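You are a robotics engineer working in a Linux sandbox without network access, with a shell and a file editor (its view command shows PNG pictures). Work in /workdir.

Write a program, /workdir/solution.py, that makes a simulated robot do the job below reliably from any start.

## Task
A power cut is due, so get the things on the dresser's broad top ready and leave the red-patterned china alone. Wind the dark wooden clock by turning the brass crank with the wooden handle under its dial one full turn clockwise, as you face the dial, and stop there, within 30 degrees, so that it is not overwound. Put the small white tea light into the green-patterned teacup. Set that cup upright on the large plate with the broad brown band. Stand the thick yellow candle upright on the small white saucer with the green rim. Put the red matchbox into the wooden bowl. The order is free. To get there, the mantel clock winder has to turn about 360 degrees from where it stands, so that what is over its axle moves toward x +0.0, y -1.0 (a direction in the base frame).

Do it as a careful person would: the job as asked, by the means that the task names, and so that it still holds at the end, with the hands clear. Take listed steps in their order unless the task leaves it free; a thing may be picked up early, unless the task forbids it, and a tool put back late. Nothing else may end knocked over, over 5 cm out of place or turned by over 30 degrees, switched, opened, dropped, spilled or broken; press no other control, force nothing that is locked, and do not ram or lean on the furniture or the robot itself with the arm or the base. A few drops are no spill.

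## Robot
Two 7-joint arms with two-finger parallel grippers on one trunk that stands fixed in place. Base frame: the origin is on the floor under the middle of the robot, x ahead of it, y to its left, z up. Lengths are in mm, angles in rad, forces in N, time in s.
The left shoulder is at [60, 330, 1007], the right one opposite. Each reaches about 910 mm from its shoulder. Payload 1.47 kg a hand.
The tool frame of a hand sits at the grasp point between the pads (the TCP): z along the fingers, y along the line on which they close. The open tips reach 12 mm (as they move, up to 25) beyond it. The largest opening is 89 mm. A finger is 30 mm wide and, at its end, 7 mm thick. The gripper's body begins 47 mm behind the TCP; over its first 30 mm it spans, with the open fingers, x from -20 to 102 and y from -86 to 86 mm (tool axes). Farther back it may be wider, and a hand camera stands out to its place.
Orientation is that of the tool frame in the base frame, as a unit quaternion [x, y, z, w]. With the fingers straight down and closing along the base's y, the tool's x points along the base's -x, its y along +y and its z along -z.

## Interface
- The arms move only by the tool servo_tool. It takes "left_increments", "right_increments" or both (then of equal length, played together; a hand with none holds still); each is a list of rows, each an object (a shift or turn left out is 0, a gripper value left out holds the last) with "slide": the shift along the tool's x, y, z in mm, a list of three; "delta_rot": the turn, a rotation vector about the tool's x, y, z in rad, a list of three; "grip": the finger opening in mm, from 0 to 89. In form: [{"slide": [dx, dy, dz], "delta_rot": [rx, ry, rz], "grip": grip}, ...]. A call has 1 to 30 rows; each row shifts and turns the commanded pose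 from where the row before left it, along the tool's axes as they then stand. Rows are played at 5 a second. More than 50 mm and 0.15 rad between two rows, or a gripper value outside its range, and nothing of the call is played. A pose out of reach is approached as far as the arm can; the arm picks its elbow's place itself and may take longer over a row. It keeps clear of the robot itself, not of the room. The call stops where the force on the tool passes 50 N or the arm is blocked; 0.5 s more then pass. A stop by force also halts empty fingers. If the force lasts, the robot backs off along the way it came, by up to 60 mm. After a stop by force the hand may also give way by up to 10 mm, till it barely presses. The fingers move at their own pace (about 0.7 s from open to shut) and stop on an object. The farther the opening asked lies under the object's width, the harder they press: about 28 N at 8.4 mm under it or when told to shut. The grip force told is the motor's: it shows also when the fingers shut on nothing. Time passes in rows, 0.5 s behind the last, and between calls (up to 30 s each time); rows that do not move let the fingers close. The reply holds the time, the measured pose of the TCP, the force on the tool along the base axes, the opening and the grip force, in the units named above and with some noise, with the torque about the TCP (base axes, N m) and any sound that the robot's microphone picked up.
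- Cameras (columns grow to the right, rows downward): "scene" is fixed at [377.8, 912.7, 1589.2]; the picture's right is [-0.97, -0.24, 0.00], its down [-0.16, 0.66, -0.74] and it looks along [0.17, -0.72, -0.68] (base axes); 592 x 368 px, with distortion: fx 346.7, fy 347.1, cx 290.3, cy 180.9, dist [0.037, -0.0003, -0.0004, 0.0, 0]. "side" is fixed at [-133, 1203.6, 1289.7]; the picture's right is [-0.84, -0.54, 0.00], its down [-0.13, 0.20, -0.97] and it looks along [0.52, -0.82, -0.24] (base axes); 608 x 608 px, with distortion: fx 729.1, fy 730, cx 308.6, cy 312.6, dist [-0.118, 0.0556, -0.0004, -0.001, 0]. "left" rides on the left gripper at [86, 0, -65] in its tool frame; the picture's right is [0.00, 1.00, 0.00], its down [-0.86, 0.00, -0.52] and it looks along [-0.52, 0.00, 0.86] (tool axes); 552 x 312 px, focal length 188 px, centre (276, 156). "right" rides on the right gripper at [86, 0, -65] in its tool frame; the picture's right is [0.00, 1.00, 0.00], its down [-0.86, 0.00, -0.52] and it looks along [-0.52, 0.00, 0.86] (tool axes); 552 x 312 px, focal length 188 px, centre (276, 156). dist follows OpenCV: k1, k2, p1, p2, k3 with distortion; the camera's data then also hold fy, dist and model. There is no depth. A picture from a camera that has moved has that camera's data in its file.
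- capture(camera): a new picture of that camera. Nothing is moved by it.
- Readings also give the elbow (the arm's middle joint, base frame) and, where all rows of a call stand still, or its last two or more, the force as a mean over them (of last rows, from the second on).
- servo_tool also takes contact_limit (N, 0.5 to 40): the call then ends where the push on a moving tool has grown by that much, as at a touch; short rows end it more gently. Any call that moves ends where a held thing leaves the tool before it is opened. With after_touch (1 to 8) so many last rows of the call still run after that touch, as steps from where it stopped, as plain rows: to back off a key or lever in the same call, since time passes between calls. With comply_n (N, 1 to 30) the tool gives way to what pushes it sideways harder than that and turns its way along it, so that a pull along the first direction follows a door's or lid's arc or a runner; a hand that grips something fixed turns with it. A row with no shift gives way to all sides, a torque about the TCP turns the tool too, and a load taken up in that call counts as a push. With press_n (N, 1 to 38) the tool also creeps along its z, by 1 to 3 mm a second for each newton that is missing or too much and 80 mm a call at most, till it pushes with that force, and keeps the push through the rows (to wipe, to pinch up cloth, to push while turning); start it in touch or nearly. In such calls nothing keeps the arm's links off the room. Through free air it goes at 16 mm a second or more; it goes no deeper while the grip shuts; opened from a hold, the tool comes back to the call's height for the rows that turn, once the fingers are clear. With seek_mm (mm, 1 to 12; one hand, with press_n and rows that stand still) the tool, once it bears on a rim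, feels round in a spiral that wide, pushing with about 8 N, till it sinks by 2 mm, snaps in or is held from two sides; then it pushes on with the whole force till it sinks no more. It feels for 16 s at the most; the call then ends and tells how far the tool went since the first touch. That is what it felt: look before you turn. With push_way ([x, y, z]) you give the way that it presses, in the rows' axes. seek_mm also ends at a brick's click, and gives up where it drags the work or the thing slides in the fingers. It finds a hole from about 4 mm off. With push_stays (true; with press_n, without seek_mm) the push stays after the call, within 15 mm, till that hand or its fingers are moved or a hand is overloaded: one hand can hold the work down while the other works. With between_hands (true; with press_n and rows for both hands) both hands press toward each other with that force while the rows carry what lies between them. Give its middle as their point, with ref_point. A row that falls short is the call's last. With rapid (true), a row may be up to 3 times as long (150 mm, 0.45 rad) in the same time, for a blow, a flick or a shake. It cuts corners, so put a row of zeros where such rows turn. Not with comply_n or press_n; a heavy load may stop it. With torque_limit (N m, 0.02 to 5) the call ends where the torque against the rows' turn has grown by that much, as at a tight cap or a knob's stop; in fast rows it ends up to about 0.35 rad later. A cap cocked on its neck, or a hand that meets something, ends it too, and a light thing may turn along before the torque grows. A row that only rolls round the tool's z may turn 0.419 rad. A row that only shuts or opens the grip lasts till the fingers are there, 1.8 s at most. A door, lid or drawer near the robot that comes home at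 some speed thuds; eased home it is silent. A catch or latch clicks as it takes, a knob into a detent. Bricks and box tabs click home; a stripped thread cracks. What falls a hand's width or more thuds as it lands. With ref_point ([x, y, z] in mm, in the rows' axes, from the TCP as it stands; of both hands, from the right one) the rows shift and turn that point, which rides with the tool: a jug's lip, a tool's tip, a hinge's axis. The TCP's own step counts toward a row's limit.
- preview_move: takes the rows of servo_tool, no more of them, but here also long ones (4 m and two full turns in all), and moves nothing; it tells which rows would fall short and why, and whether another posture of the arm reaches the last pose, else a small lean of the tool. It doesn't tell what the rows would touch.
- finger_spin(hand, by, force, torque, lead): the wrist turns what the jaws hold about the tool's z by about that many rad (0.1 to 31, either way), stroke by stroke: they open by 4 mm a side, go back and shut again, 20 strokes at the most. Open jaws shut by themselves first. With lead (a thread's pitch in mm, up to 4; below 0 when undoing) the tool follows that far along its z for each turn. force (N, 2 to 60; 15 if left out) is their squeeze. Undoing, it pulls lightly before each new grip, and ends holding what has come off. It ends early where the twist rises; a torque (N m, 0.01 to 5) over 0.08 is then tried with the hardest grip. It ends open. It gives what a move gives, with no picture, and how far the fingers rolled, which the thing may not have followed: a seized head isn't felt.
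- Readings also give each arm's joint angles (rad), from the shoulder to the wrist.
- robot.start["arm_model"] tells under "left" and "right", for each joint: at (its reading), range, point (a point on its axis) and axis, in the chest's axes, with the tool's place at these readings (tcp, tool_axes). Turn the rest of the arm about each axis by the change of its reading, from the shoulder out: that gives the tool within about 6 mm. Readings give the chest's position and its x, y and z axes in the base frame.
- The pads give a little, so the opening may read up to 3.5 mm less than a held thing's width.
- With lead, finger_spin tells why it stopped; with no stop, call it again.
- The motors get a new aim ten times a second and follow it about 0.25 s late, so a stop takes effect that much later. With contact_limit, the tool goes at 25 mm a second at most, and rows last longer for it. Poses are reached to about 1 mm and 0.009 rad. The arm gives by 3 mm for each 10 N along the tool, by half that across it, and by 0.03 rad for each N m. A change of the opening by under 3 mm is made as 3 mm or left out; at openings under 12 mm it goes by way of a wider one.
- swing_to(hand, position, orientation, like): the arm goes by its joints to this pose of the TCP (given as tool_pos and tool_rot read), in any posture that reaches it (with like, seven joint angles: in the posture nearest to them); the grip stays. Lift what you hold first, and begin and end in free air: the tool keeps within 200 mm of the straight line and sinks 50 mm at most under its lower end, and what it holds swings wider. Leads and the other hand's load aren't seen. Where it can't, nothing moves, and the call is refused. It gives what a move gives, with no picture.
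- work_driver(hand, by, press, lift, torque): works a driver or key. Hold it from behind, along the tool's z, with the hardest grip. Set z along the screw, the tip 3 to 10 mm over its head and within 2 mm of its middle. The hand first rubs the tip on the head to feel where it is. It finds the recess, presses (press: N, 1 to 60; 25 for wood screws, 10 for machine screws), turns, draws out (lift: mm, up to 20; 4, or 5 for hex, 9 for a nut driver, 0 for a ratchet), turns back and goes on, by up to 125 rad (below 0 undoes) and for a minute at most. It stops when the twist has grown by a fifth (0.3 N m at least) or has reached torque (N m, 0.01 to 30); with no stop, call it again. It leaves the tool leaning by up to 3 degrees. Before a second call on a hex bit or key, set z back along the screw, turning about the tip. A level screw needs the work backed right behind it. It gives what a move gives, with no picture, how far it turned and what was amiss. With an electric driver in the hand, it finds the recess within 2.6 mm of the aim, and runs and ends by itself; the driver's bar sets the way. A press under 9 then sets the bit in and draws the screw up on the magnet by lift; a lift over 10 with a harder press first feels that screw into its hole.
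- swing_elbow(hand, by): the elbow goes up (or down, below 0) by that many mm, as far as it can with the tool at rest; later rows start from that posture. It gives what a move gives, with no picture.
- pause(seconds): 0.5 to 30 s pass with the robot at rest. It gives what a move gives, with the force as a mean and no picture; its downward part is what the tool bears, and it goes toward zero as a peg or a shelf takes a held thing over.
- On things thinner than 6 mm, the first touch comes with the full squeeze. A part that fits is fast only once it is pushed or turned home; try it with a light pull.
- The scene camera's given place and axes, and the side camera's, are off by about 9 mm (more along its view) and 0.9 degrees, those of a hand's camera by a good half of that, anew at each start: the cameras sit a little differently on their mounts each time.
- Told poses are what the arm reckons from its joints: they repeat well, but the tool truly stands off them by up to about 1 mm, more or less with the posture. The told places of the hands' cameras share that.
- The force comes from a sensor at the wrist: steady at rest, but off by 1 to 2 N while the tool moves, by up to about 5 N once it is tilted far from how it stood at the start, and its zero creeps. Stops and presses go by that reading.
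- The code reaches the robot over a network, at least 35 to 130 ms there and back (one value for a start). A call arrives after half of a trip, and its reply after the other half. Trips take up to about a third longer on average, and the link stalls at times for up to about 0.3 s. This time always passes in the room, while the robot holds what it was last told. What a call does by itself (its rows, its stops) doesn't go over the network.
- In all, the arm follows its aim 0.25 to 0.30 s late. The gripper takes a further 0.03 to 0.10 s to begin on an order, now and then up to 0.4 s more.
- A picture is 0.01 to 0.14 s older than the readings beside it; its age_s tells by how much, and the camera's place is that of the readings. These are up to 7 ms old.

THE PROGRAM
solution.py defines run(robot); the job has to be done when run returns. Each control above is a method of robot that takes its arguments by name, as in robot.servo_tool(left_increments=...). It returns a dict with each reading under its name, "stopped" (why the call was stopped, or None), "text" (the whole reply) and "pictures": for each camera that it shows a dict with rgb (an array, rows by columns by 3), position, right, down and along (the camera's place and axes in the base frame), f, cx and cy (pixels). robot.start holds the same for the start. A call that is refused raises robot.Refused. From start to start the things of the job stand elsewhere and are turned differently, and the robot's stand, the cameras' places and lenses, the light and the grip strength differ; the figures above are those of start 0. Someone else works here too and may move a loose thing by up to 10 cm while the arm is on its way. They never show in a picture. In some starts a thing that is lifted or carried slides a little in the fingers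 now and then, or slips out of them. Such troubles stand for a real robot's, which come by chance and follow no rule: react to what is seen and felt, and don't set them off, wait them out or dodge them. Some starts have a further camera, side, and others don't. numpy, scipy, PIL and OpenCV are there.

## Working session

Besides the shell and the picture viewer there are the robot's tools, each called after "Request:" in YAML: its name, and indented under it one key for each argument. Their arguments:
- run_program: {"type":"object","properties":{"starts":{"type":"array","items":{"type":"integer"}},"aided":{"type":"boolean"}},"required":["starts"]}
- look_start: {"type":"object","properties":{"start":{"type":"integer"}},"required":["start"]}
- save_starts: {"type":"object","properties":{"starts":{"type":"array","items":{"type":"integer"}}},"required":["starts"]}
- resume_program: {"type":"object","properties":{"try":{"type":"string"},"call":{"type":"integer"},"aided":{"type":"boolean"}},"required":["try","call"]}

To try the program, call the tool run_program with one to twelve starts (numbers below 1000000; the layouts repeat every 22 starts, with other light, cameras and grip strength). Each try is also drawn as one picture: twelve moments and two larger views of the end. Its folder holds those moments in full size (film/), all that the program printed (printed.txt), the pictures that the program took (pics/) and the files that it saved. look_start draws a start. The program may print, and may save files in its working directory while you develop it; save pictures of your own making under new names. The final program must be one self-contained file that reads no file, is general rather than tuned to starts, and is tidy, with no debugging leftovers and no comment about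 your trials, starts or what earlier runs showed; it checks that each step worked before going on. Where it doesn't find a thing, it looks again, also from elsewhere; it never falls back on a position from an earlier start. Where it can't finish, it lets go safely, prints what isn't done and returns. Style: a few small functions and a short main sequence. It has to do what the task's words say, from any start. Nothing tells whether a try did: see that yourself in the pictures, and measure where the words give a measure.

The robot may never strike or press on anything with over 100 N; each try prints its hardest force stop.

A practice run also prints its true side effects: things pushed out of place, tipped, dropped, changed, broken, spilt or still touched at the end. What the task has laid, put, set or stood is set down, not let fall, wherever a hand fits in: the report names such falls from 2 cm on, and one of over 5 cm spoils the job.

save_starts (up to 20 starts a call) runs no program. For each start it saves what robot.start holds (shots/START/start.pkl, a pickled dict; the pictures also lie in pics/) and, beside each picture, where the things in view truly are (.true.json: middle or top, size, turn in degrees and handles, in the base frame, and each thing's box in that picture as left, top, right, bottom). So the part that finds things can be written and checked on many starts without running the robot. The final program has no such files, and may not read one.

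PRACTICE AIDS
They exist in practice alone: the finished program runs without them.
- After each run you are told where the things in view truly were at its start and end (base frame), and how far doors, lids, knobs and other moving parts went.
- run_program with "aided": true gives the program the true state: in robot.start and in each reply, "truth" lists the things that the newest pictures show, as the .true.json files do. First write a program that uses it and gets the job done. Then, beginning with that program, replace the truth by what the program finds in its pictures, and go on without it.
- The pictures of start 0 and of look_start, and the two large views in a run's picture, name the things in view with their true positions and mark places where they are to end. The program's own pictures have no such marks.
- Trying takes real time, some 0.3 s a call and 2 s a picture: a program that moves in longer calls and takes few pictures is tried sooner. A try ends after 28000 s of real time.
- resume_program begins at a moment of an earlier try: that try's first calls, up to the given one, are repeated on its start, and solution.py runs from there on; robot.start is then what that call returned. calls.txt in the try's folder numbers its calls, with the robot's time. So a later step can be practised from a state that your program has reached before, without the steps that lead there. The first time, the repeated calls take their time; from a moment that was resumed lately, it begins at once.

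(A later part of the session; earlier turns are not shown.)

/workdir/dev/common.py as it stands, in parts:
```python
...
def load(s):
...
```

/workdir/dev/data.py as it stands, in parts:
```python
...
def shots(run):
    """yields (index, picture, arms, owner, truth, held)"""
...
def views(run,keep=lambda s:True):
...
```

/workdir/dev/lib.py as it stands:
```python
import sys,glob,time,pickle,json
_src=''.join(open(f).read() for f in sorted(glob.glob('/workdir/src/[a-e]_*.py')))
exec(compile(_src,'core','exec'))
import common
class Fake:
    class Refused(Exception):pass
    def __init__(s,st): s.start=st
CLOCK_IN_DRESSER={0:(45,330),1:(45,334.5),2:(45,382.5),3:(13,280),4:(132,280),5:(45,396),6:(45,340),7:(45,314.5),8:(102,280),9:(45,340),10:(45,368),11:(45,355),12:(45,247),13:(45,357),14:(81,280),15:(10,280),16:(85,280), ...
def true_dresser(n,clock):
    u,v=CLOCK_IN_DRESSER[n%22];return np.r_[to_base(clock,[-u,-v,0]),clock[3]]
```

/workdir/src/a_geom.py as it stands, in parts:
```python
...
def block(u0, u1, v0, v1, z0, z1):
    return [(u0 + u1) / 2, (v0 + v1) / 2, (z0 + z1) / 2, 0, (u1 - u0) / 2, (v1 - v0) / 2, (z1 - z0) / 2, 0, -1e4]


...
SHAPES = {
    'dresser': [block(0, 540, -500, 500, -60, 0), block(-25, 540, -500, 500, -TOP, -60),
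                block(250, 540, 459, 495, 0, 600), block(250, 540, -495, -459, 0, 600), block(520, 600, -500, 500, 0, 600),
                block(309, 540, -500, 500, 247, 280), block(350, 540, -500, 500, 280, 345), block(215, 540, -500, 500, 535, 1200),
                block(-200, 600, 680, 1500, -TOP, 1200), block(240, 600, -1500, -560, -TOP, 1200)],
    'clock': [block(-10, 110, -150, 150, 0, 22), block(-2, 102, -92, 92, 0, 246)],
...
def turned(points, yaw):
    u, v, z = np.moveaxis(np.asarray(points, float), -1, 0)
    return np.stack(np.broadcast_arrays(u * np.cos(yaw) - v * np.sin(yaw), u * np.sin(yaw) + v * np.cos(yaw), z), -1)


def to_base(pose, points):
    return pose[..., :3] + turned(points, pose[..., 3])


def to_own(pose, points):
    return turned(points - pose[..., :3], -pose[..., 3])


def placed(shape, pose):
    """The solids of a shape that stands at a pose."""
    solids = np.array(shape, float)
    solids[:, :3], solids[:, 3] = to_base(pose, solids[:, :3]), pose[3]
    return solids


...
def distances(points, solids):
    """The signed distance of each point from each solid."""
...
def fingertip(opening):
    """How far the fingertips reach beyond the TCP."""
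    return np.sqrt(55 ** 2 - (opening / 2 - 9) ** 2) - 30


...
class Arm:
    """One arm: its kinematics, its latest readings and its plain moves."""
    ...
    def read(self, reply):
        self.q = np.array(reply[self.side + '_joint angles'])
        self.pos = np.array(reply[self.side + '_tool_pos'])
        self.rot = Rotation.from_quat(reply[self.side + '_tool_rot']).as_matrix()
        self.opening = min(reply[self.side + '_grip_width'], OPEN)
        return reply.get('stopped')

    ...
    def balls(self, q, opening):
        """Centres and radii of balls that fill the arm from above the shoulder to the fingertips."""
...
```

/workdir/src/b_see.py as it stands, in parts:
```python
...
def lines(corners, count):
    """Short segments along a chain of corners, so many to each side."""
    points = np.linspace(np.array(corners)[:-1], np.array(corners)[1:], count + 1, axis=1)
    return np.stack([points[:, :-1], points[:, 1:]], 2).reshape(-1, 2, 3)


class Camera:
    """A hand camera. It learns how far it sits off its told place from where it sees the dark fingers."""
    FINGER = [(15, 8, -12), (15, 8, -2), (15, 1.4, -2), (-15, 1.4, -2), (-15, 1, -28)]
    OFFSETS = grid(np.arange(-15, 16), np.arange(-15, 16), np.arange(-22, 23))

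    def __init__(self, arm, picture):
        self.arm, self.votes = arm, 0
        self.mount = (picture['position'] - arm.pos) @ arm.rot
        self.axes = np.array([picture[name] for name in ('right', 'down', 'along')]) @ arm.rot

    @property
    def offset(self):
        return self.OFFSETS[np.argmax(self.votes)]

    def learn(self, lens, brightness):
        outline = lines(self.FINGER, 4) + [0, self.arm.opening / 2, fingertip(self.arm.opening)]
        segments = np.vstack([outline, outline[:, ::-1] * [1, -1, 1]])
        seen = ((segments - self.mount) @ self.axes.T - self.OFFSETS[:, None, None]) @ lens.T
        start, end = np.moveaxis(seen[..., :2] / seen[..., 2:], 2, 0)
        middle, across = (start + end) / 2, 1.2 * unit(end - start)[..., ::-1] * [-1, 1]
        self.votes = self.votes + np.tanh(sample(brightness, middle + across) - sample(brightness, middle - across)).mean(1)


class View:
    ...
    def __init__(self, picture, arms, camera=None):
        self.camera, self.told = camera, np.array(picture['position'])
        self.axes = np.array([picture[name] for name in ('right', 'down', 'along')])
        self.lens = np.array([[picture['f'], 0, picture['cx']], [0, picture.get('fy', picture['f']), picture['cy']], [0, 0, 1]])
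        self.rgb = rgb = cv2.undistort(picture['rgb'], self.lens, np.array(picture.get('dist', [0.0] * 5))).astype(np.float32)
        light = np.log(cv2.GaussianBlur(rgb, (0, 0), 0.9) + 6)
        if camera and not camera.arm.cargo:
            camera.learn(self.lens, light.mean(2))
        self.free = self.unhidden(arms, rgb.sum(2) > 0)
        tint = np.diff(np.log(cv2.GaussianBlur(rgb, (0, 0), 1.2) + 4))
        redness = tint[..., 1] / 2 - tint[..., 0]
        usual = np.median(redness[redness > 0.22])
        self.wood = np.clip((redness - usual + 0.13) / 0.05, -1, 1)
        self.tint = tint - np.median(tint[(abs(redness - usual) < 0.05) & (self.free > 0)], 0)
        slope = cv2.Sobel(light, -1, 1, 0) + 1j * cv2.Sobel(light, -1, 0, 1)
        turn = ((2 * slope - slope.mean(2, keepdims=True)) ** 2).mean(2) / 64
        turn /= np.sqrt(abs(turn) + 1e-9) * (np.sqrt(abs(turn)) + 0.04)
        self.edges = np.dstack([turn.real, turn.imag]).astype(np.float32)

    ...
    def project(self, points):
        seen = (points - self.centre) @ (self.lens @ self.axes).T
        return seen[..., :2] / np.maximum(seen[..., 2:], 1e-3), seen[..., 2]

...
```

```bash
cd /workdir; ls runs; ls runs/010_*0 | head; cat dev/f4.py; cat dev/f6.py; cat dev/sheet.py; ls runs/010*/pics | head -50
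```

```text
003_start0
004_start0
005_start0
006_start0
007_start0
008_start0
008_start1
009_start10
009_start11
009_start2
009_start3
009_start4
009_start5
009_start6
009_start7
009_start8
009_start9
010_start0
010_start12
010_start13
010_start14
010_start15
010_start16
010_start17
010_start18
010_start19
010_start20
010_start8
010_start9
runs/010_start0:
calls.txt
film
film.png
log.pkl
pics
printed.txt
solution.py

runs/010_start20:
from data import *
from scipy.optimize import minimize
def ring(r,z,n=32):
    a=np.linspace(0,2*np.pi,n+1);return lines(np.c_[r*np.cos(a),r*np.sin(a),0*a+z],1)
R=[['plate',105,15],['plate',66,8],['saucer',55,8],['cup',38.5,57],['candle',28.5,89],['tea light',18,15],['bowl',75,47]]
cams={}
for run in RUNS:
    for s in views(run):
        if s['own']:
            v=s['v'];v.axes0=v.axes;v.rgb=v.tint=v.wood=None;v.T=s['T'];v.held=s['held'];cams.setdefault((run,s['cam']),[]).append(v)
cams={k:v for k,v in cams.items() if len(v)>8}
X={};F={}
for k,V in cams.items():
    F[k]=V[0].camera.offset;X[k]=np.r_[F[k],0,0,0]
    for v in V:
        v.told0=v.told;v.camera=None;v.use=[]
        for j,(n,r,z) in enumerate(R):
            px,d=v.project(v.T[n][:3]+[0,0,z])
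            if n!=v.held and 40<d<520 and 20<px[0]<530 and 10<px[1]<300:v.use.append(j)
def setx(V,x):
    Q=Rotation.from_rotvec(x[3:]/300).as_matrix()
    for v in V:v.told=v.told0+x[:3]@v.axes0;v.axes=Q@v.axes0
def sc(V,segs,only=None):
    t=0
    for v in V:
        u=[j for j in v.use if only in(None,j)]
        if u:a,f=v.agreement(np.array([segs[j]+v.T[R[j][0]][:3] for j in u]),v.free);t+=(a*f).sum()
    return t
for it in range(4):
    segs=[ring(r,z) for _,r,z in R]
    for k,V in cams.items():
        def f(x):setx(V,x);return -sc(V,segs)
        X[k]=minimize(f,X[k],method='Nelder-Mead',options=dict(initial_simplex=X[k]+np.vstack([np.zeros(6),np.eye(6)*2]),xatol=.1,fatol=.1,maxfev=350)).x;setx(V,X[k])
    for j in range(len(R)):
        def f(x):segs[j]=ring(*x);return -sum(sc(V,segs,j) for V in cams.values())
        R[j][1:]=minimize(f,R[j][1:],method='Nelder-Mead',options=dict(initial_simplex=R[j][1:]+np.vstack([np.zeros(2),np.eye(2)]),xatol=.1,fatol=.1,maxfev=40)).x.round(1).tolist()
    print(R,flush=True)
D=[]
for k in X:
    # offset that gives the same fingertip place without rotation
    c=np.array([0,35,92.]);Q=Rotation.from_rotvec(X[k][3:]/300).as_matrix();eq=c-Q@(c-X[k][:3]);D.append(F[k]-eq)
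    print(k,len(cams[k]),F[k],X[k][:3].round(1),np.degrees(X[k][3:]/300).round(2),D[-1].round(1))
print(np.mean(D,0),np.median(D,0),np.std(D,0),np.mean([x for x in X.values()],0))
pickle.dump(X,open('X.pkl','wb'))
from data import *
X=pickle.load(open('X.pkl','rb'));D=[]
def circ(r,z,n=12):a=np.arange(n)*2*np.pi/n;return np.c_[r*np.cos(a),r*np.sin(a),0*a+z]
P={'plate white':('plate',circ(55,7)),'plate band':('plate',circ(80,10)),'green':('plate',circ(96,13)),'cup':('cup',circ(25,45)),'candle':('candle',np.vstack([circ(20,z,4) for z in(15,45,75)])),
'tea':('tea light',circ(11,15)),'red':('matchbox',np.array([[u,v,16] for u in(-20,0,20) for v in(-15,15)])),'label':('matchbox',np.array([[u,v,16] for u in(-15,0,15) for v in(-7,7)])),
'bowl':('bowl',circ(50,40)),'table':('bowl',circ(120,0)),'clock':('clock',np.array([[u,v,235] for u in(30,70) for v in(-30,0,30)])),'base':('clock',np.array([[u,v,22] for u in(20,50,80) for v in(-125,)])),'vase':('vase',np.vstack([circ(15,z,4) for z in(30,60,90)]))}
C={k:[] for k in list(P)+['handle']}
for run in RUNS:
    S=views(run)
    for c in('left','right'):
        if (run,c) in X:
            x=X[run,c];F=[s for s in S if s['cam']==c][-1]['v'].camera.offset;cc=np.array([0,35,92.]);Q=Rotation.from_rotvec(x[3:]/300).as_matrix();D.append(F-(cc-Q@(cc-x[:3])))
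    for s in S:
        if not s['own']:continue
        v=s['v'];P['handle']=('clock',np.array([handle_at(s['T']['crank'],u) for u in(-45,-60,-75,-85)]))
        for k,(n,p) in P.items():
            if n==s['held'] or n not in s['T']:continue
            px,d=v.project(to_base(s['T'][n],p)[None]);f=sample(v.free,px)[0]>.9
            if 40<d.mean()<550 and f.mean()>.5:C[k]+=list(sample(v.tint,px)[0][f])
print(np.mean(D,0),np.std(D,0))
im=np.full((900,1400,3),255,np.uint8)
cols=[(0,0,0),(0,140,200),(0,200,0),(130,130,130),(0,220,255),(255,100,0),(0,0,255),(255,0,255),(0,60,120),(120,160,220),(100,0,100),(200,200,0),(255,200,200),(0,100,0)]
for (k,c),col in zip(C.items(),cols):
    c=np.array(c);print(k,len(c),np.percentile(c,[10,50,90],axis=0).T.round(2).tolist())
    for a,b in c[RANDOM.integers(len(c),size=400)]:cv2.circle(im,(int(700+a*600),int(300-b*450)),2,col,-1)
cv2.imwrite('/tmp/a.png',im)
import cv2,sys,glob,numpy as np,os
out=sys.argv[1];cols=int(sys.argv[2]);sc=float(sys.argv[3])
ims=[]
for f in sys.argv[4:]:
    im=cv2.imread(f); im=cv2.resize(im,None,fx=sc,fy=sc,interpolation=cv2.INTER_CUBIC if sc>1 else cv2.INTER_AREA)
    cv2.putText(im,os.path.basename(f)[:-4],(4,14),0,.45,(0,255,255),1); ims.append(im)
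h=max(i.shape[0] for i in ims);w=max(i.shape[1] for i in ims)
ims=[cv2.copyMakeBorder(i,0,h-i.shape[0],0,w-i.shape[1],0) for i in ims]
while len(ims)%cols: ims.append(ims[0]*0)
cv2.imwrite(out,np.vstack([np.hstack(ims[i:i+cols]) for i in range(0,len(ims),cols)]))
runs/010_start0/pics:
000_left.json
000_left.png
000_right.json
000_right.png
000_scene.json
000_scene.png
000_side.json
000_side.png
009_left.json
009_left.png
013_left.json
013_left.png
015_left.json
015_left.png
021_left.json
021_left.png
025_scene.json
025_scene.png
026_side.json
026_side.png
032_left.json
032_left.png
034_left.json
034_left.png
037_left.json
037_left.png
043_left.json
043_left.png
046_left.json
046_left.png
051_left.json
051_left.png
065_right.json
065_right.png
067_right.json
067_right.png
070_right.json
070_right.png
079_right.json
079_right.png
083_right.json
083_right.png
095_left.json
095_left.png
098_left.json
098_left.png
100_left.json
100_left.png
109_left.json
```

View /workdir/start0/pics/000_scene.png

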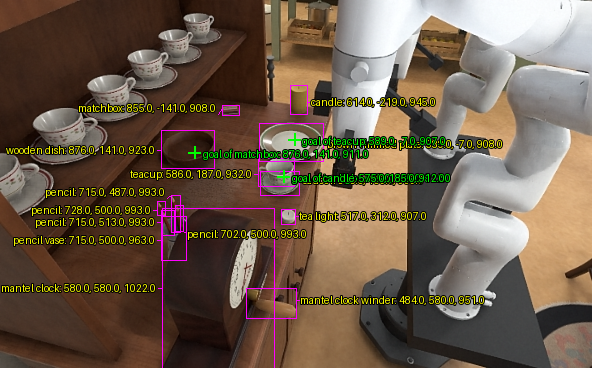

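```bash
cd /workdir/dev; cat > s1.py <<'E'
from data import *
import sys
rows=[]
for run in sys.argv[1:]:
    S=[s for s in shots(run) if s['i']>0][:4]
    rows.append(np.hstack([s['pic']['rgb'][:312,:552] for s in S[:3]]))
cv2.imwrite('/tmp/a.png',np.vstack(rows)[...,::-1])
E
python s1.py 010_start0 010_start12 010_start14 010_start17
```

```text
(no output)
```

View /tmp/a.png

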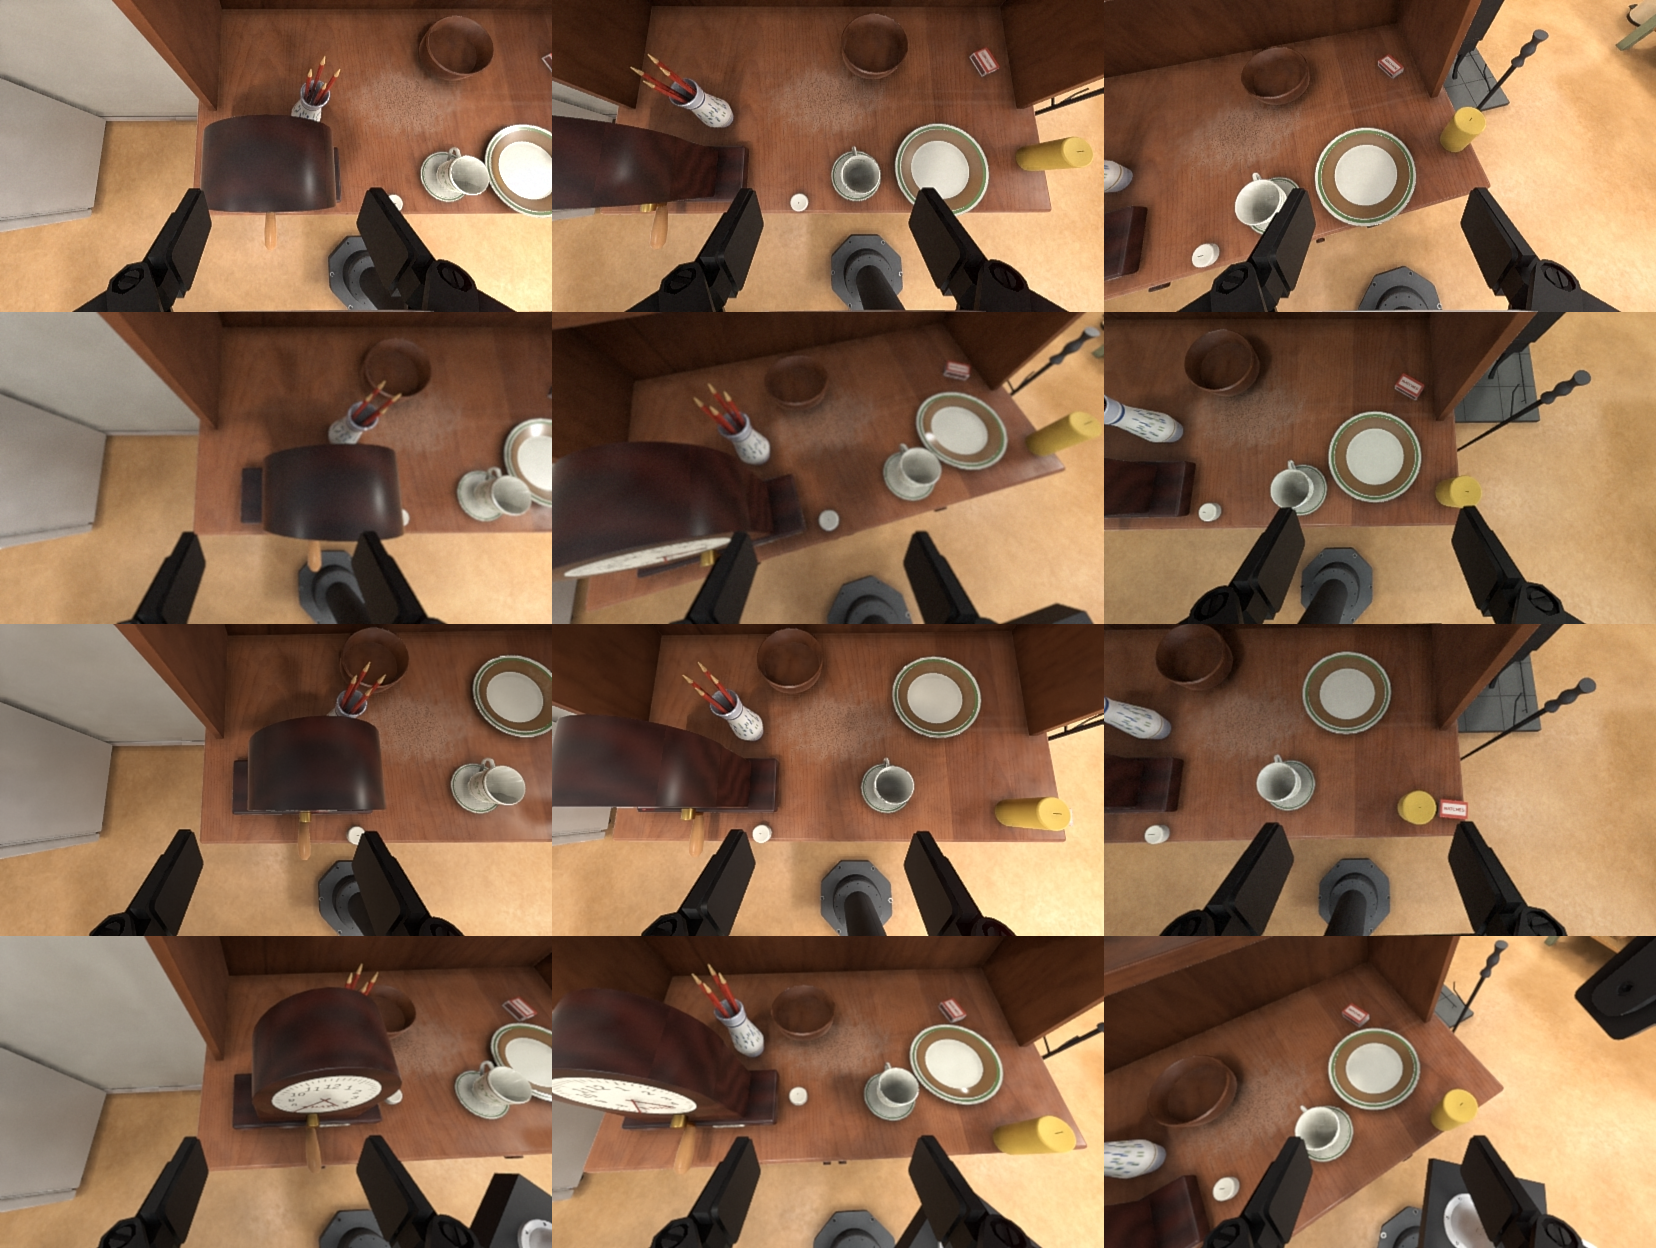

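```bash
cd /workdir; python - <<'E'
import re
s=open('src/b_see.py').read()
s=s.replace("FINGER = [(15, 8, -12), (15, 8, -2), (15, 1.4, -2), (-15, 1.4, -2), (-15, 1, -28)]","FINGER = [(15, 7.6, -12), (15, 7.6, -1.2), (15, 0.8, -1.2), (-15, 0.8, -1.2), (-15, 0.6, -28)]")
open('src/b_see.py','w').write(s)
E
rm dev/cache/*.pkl; cd dev; time python f6.py
```

```text
[ 0.23700085 -0.28043536  0.02263529] [1.10809643 0.88253825 0.80494196]
plate white 1778 [[0.37, 0.41, 0.46], [0.19, 0.25, 0.31]]
plate band 1686 [[0.15, 0.21, 0.35], [-0.07, 0.04, 0.2]]
green 1544 [[0.36, 0.49, 0.61], [-0.07, 0.09, 0.23]]
cup 1960 [[0.35, 0.4, 0.46], [0.14, 0.21, 0.29]]
candle 1489 [[0.11, 0.23, 0.29], [-0.53, -0.39, -0.29]]
tea 2662 [[0.35, 0.4, 0.45], [0.15, 0.24, 0.3]]
red 814 [[-0.39, -0.15, 0.4], [0.12, 0.2, 0.28]]
label 827 [[0.04, 0.39, 0.43], [0.17, 0.3, 0.35]]
bowl 1227 [[-0.09, -0.01, 0.41], [-0.1, 0.04, 0.25]]
table 1336 [[-0.04, 0.04, 0.4], [-0.05, 0.06, 0.25]]
clock 114 [[0.0, 0.13, 0.28], [0.25, 0.31, 0.36]]
base 612 [[-0.08, 0.05, 0.23], [0.04, 0.24, 0.31]]
vase 1577 [[-0.08, 0.41, 0.47], [0.17, 0.26, 0.37]]
handle 591 [[0.09, 0.12, 0.18], [-0.14, -0.08, 0.01]]
real	2m4.151s
user	2m2.962s
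sys	0m4.052s
```

View /tmp/a.png

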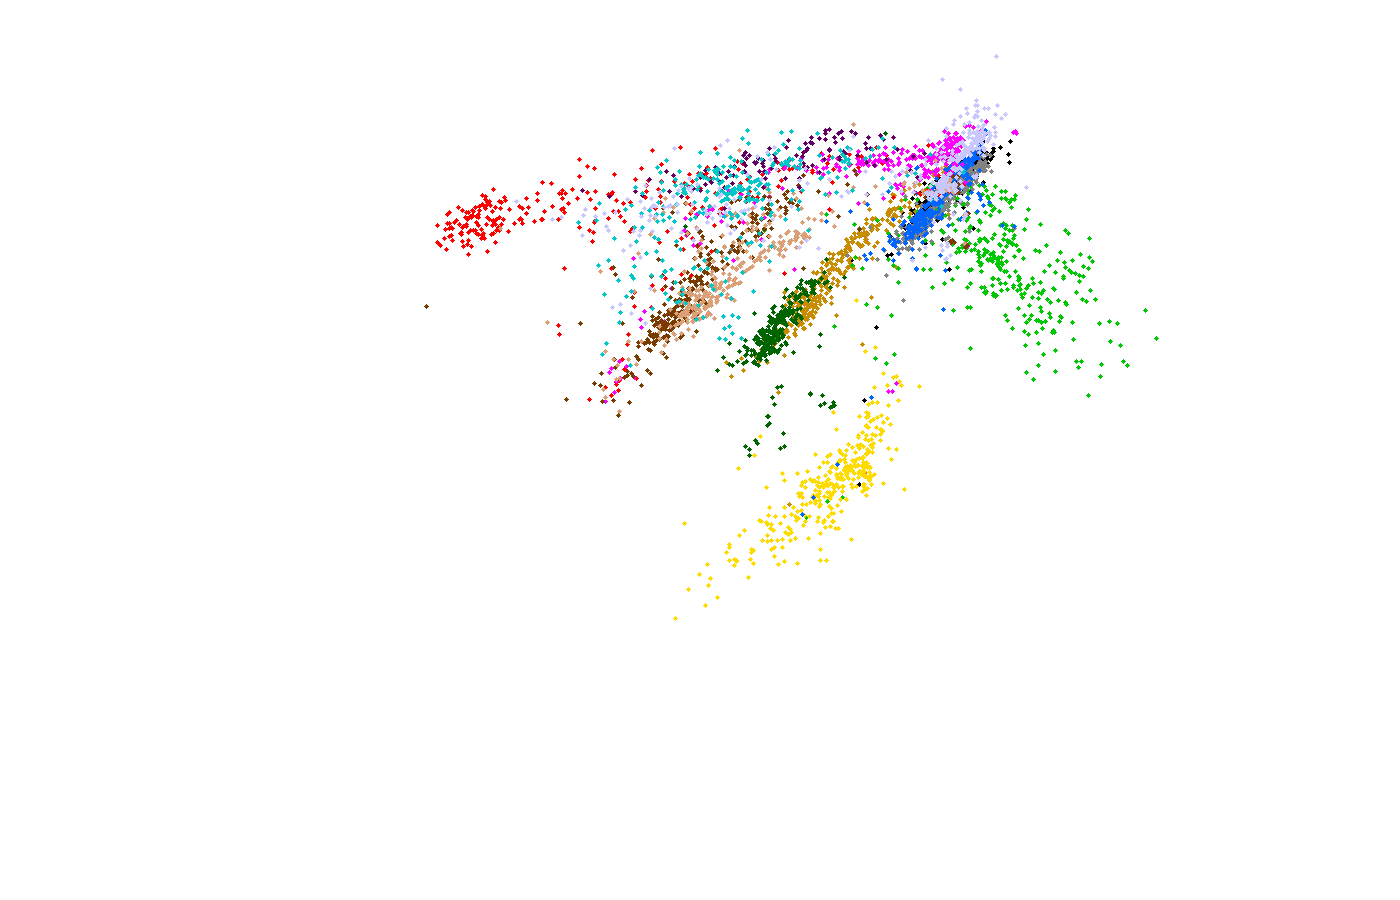

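```bash
cd /workdir; python - <<'E'
s=open('src/b_see.py').read()
a=s.index("        tint = np.diff(np.log(cv2.GaussianBlur(rgb, (0, 0), 1.2) + 4))");b=s.index("        slope = cv2.Sobel")
s=s[:a]+'''        colour = light @ np.array([[-1, 2, -1], [-1, 0, 1], [1 / 3, 1 / 3, 1 / 3]], np.float32).T
        redness = cv2.GaussianBlur(colour[..., :2] @ np.float32([-0.75, -0.25]), (0, 0), 0.8)
        usual = np.median(redness[redness > 0.22])
        self.wood = np.clip((redness - usual + 0.13) / 0.05, -1, 1)
        self.colour = colour - np.median(colour[(abs(redness - usual) < 0.05) & (self.free > 0)], 0)
'''+s[b:]
open('src/b_see.py','w').write(s)
E
cd dev; cat > s2.py <<'E'
from data import *
X=pickle.load(open('X.pkl','rb'))
def fix(v,run,cam):
    if (run,cam) in X:
        x=X[run,cam];v.camera=None;v.told=v.told+x[:3]@v.axes;v.axes=Rotation.from_rotvec(x[3:]/300).as_matrix()@v.axes
def draw(v,segs,im,k,col=(0,255,0)):
    px,d=v.project(segs)
    for (a,b),dd in zip(px,d):
        if dd.min()>10 and abs(px).max()<1e5:cv2.line(im,tuple(((a+.5)*k-.5).round().astype(int)),tuple(((b+.5)*k-.5).round().astype(int)),col,1,cv2.LINE_AA)
if __name__=='__main__':
  a=np.linspace(0,2*np.pi,33);h=np.linspace(0,np.pi,17)
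  segs=np.vstack([lines([(-10,-150,z),(-10,150,z),(110,150,z),(110,-150,z),(-10,-150,z)],8) for z in(0,22)]+[lines(np.c_[0*a,68.5*np.cos(a),162+68.5*np.sin(a)],1)]+
    [lines(np.vstack([[u,90,22],np.c_[0*h+u,90*np.cos(h),155+90*np.sin(h)],[u,-90,22]]),1) for u in(0,100)])
  out=[]
  for run,k in(('010_start14',3),('010_start14',7),('010_start17',3),('010_start17',-3)):
    S=[s for s in views(run,lambda s:s['own'] and s['i']>0)];s=S[k];v=s['v'];fix(v,run,s['cam'])
    im=cv2.resize((255*(v.rgb/255)**.6).astype(np.uint8),None,fx=1.6,fy=1.6,interpolation=cv2.INTER_CUBIC);draw(v,to_base(s['T']['clock'],segs),im,1.6);out.append(im)
  cv2.imwrite('/tmp/a.png',np.vstack([np.hstack(out[:2]),np.hstack(out[2:])])[...,::-1])
E
python s2.py
```

```text
(no output)
```

View /tmp/a.png

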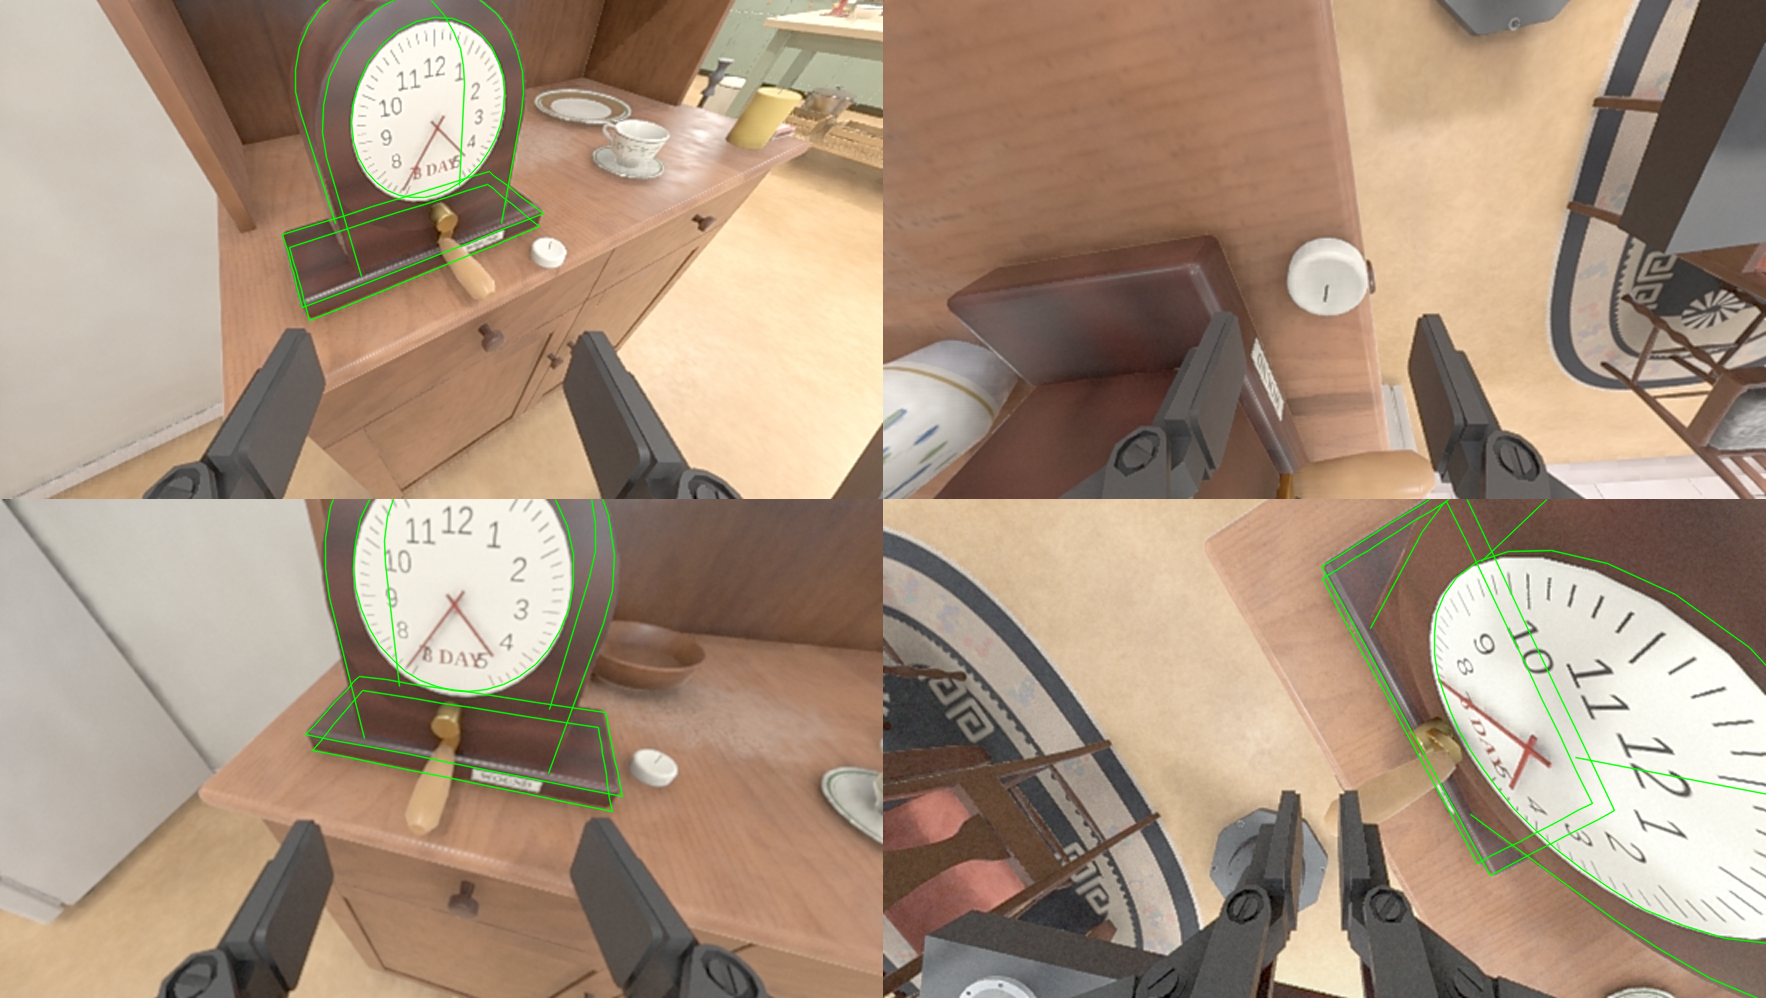

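```bash
cd /workdir/dev; cat > s3.py <<'E'
from s2 import *
st,log=pickle.load(open('/workdir/runs/010_start14/log.pkl','rb'))
T=[s for s in shots('010_start14')][8]['T'];c=T['clock'];print(to_own(c,T['tea light'][:3]))
rob=Fake(st);A=Arm(rob,'left')
n=0
for i,(nm,k,r) in enumerate(log,1):
    if r.get('stopped') and n<2:
        n+=1;A.read(r);print(i,r['stopped'],r['left_ft_force'],r['left_ft_torque'],A.opening,to_own(c,A.pos).round(1),turned(A.rot.T,-c[3]).round(2))
        for sx in(-15,15):
            for sy in (-1,1):
                for o in (0,7):print(to_own(c,A.pos+A.rot@[sx,sy*(A.opening/2+o),fingertip(A.opening)]).round(1))
        cs,rs=A.balls(A.q[None],A.opening);d=distances(cs[0],placed(SHAPES['clock']+[block(-100,0,-13,13,31,57)],c))-rs[:,None];print(d.min(0),d.argmin(0),to_own(c,cs[0][d.argmin(0)]).round())
E
python s3.py; grep -v "^ *$" ../runs/010_start14/printed.txt | head -8
```

```text
[ -56. -118.    0.]
32 stopped in row 7 (left hand): the force on the tool changed by as much as was asked; the commanded pose now lies on the row's line, as far along as the tool got [-1.6, 0.2, -0.6] [-0.05, 0.01, -0.01] 63.7 [ -56.5 -117.9   40.7] [[-0.18 -0.98  0.  ]
 [-0.98  0.18  0.  ]
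 [-0.   -0.   -1.  ]]
[ -22.6 -108.8   20.5]
[ -15.7 -110.    20.5]
[-85.3 -97.6  20.7]
[-92.2 -96.3  20.7]
[ -27.8 -138.3   20.6]
[ -21.  -139.6   20.6]
[ -90.6 -127.1   20.8]
[ -97.4 -125.9   20.8]
[ 4.96183205  9.77837753 75.79988098] [21 33 38] [[ -19. -114.   25.]
 [ -36. -121.  151.]
 [ -47.  -70.  146.]]
38 stopped in row 7 (left hand): the force on the tool changed by as much as was asked; the commanded pose now lies on the row's line, as far along as the tool got [-1.9, 0.0, -1.1] [0.01, 0.08, -0.01] 63.4 [ -56.4 -117.5   40.4] [[-0.18 -0.98  0.  ]
 [-0.98  0.18  0.  ]
 [-0.   -0.   -1.  ]]
[ -22.6 -108.4   20.1]
[ -15.8 -109.6   20.1]
[-85.1 -97.2  20.4]
[-91.9 -96.   20.4]
[ -27.9 -137.9   20.3]
[ -21.  -139.2   20.2]
[ -90.3 -126.8   20.5]
[ -97.2 -125.5   20.5]
[ 4.97885609  9.2934761  74.76712799] [21 33 38] [[ -20. -113.   24.]
 [ -36. -120.  150.]
 [ -47.  -70.  145.]]
   stop 32 servo_tool 4 stopped in row 7 (left hand): the force on the tool changed by as much as was asked; the commanded pose now li
tea light: the fingers met something beside the tea light
   stop 38 servo_tool 4 stopped in row 7 (left hand): the force on the tool changed by as much as was asked; the commanded pose now li
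tea light: the fingers met something beside the tea light
   stop 44 servo_tool 4 stopped in row 7 (left hand): the force on the tool changed by as much as was asked; the commanded pose now li
tea light: the fingers met something beside the tea light
   stop 50 servo_tool 4 stopped in row 7 (left hand): the force on the tool changed by as much as was asked; the commanded pose now li
tea light: the fingers met something beside the tea light
```

```bash
cd /workdir/dev; cat > s3.py <<'E'
from s2 import *
st,log=pickle.load(open('/workdir/runs/010_start14/log.pkl','rb'))
T=[s for s in shots('010_start14')][8]['T'];c=T['clock'];print(np.degrees(c[3]))
for i,(nm,k,r) in enumerate(log,1):
    if 28<i<47 and nm!='capture':print(i,nm,bool(r.get('stopped')),turned(r['left_ft_force'],-c[3]).round(1),turned(r['left_ft_torque'],-c[3]).round(2),to_own(c,np.array(r['left_tool_pos'])).round(1),r['left_joint angles'])
print(log[31][2]['text'][:900]);print(log[31][1])
print([t for t in log[30][2]['truth'] if 'clock' in t['name']])
E
python s3.py
```

```text
0.0
30 servo_tool False [ 0.  -0.1 -0.2] [0.01 0.01 0.  ] [ -56.3 -117.6   64.8] [-0.169, -0.059, 0.202, 2.114, 0.017, 1.089, -1.721]
32 servo_tool True [-1.6  0.2 -0.6] [-0.05  0.01 -0.01] [ -56.5 -117.9   40.7] [-0.166, -0.035, 0.202, 2.157, 0.012, 1.021, -1.717]
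33 servo_tool False [ 0.2  0.2 -0.2] [-0.02  0.03 -0.01] [ -56.2 -118.3  100.6] [-0.162, -0.086, 0.194, 2.037, 0.021, 1.19, -1.724]
34 swing_to False [ 0.3  0.  -0.1] [-0.01  0.05 -0.01] [ -56.1 -118.3  100.5] [-0.162, -0.086, 0.194, 2.037, 0.021, 1.19, -1.723]
36 servo_tool False [0.  0.1 0. ] [-0.01  0.    0.  ] [ -56.3 -117.5   64.9] [-0.159, -0.059, 0.194, 2.114, 0.016, 1.089, -1.721]
38 servo_tool True [-1.9  0.  -1.1] [ 0.01  0.08 -0.01] [ -56.4 -117.5   40.4] [-0.157, -0.033, 0.192, 2.157, 0.01, 1.021, -1.717]
39 servo_tool False [ 0.2 -0.1  0.1] [ 0.01  0.02 -0.01] [ -55.6 -117.7  100.7] [-0.154, -0.084, 0.185, 2.035, 0.019, 1.19, -1.723]
40 swing_to False [ 0.1 -0.1 -0.1] [ 0.02  0.01 -0.01] [ -56.5 -117.1  100.4] [-0.155, -0.086, 0.185, 2.037, 0.019, 1.19, -1.724]
42 servo_tool False [-0.4  0.3  0. ] [-0.04 -0.06 -0.01] [ -55.5 -118.2   64.8] [-0.15, -0.056, 0.187, 2.11, 0.014, 1.089, -1.719]
44 servo_tool True [-2.4  0.  -0.8] [ 0.01  0.04 -0.01] [ -56.5 -118.4   40.3] [-0.147, -0.033, 0.185, 2.157, 0.01, 1.021, -1.716]
45 servo_tool False [0. 0. 0.] [-0.01  0.   -0.01] [ -56.2 -118.1  101.4] [-0.145, -0.086, 0.178, 2.035, 0.019, 1.192, -1.723]
46 swing_to False [ 0.1 -0.1 -0.3] [ 0.01  0.   -0.01] [ -55.6 -117.3  100.1] [-0.147, -0.084, 0.176, 2.035, 0.019, 1.189, -1.724]
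t: 49.6
left_tool_pos: [509.5, 312.1, 940.7]
left_tool_rot: [-0.642, 0.767, 0.0, -0.002]
left_ft_force: [-1.6, 0.2, -0.6]
left_ft_torque: [-0.05, 0.01, -0.01]
left_grip_width: 63.7
left_finger_force: 0.0
left_joint angles: [-0.166, -0.035, 0.202, 2.157, 0.012, 1.021, -1.717]
left_elbow: [102.0, 326.0, 1301.9]
right_tool_pos: [175.7, -528.8, 1237.3]
right_tool_rot: [0.866, -0.5, 0.001, -0.001]
right_ft_force: [0.6, 0.2, 0.2]
right_ft_torque: [-0.02, 0.08, 0.0]
right_grip_width: 88.9
right_finger_force: 0.0
right_joint angles: [-1.018, -0.623, -0.014, 1.78, -0.005, 1.984, 0.016]
right_elbow: [-8.0, -220.9, 1276.0]
left joints allow a turn about the tool's z of: [1.222, -4.712]
chest position: [-0.0, -0.1, 1007.1]
chest axes: [[1.0, 0.0, 0.0], [0.0, 1.0, 0.0], [0.0, 0.0, 1.0]]
stopped in row 7 (left hand): the force on the tool changed by as much as was asked; the commanded pose now lies on
{'left_increments': [{'slide': [0.34180776354888653, -0.3650057572380765, -0.2831601156272637]}, {'slide': [-0.01788849162599359, -0.014973157267128922, 5.833286687983591]}, {'slide': [-0.01788849162599359, -0.014973157267128922, 5.833286687983591]}, {'slide': [-0.01788849162599359, -0.014973157267128922, 5.833286687983591]}, {'slide': [-0.01788849162599359, -0.014973157267128922, 5.833286687983591]}, {'slide': [-0.01788849162599359, -0.014973157267128922, 5.833286687983591]}, {'slide': [-0.01788849162599359, -0.014973157267128922, 5.833286687983591]}], 'contact_limit': 4}
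[{'name': 'mantel clock winder', 'centre': [520.0, 430.0, 951.0], 'handles': [[504.0, 430.0, 944.0]], 'moves': 'turns', 'axis': [1.0, 0.0, 0.0], 'pivot': [566.0, 430.0, 974.0], 'now': 0.0, 'shut_open': [0.0, 360.0]}, {'name': 'mantel clock', 'centre': [616.0, 430.0, 1022.0], 'size': [300.0, 120.0, 245.0], 'yaw': -90.0, 'tilt': 0, 'foot_top_z': [900.0, 1145.0]}]
```

```bash
cd /workdir/dev; cat > s4.py <<'E'
from s2 import *
import sys
# crops of one thing in several close views
def crops(name,runs,n=3,R=70,z=25,far=260,extra=None,size=290):
    out=[]
    for run in runs:
        S=views(run,lambda s:s['own'] and s['i']>0);got=[]
        for s in S:
            v=s['v'];fix(v,run,s['cam']);p=s['T'][name];px,d=v.project(p[:3]+[0,0,z])
            if 40<d<far and 60<px[0]<490 and 30<px[1]<250 and s['held']!=name:got.append((s,px,d))
        for s,px,d in [got[i] for i in np.linspace(0,len(got)-1,n).astype(int)] if got else []:
            v=s['v'];k=size/(2*R*188/d);M=np.array([[k,0,size/2-k*px[0]],[0,k,size/2-k*px[1]]])
            im=cv2.warpAffine(v.rgb.astype(np.uint8),M,(size,size),flags=cv2.INTER_CUBIC)
            if extra is not None:
                q=v.project(to_base(s['T'][name],extra))[0]@M[:,:2].T+M[:,2]
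                for a,b in q:cv2.line(im,tuple(a.round().astype(int)),tuple(b.round().astype(int)),(0,255,255),1,cv2.LINE_AA)
            cv2.putText(im,f"{run[9:]} {s['i']}",(3,14),0,.5,(255,255,0),1);out.append(im)
    return out
def sheet(out,cols=6):
    while len(out)%cols:out.append(out[0]*0)
    cv2.imwrite('/tmp/a.png',np.vstack([np.hstack(out[i:i+cols]) for i in range(0,len(out),cols)])[...,::-1])
if __name__=='__main__':
    h=np.vstack([lines([(38,0,50),(50,0,54),(62,0,48),(62,0,34),(45,0,20),(30,0,16)],1)])
    sheet(crops('cup',['010_start0','010_start17'],6,80,30,extra=h)+crops('matchbox',['010_start0','010_start17'],3,55,10)+crops('bowl',['010_start13'],3,100,30)+crops('saucer',['010_start13'],3,80,5))
E
python s4.py
```

```text
(no output)
```

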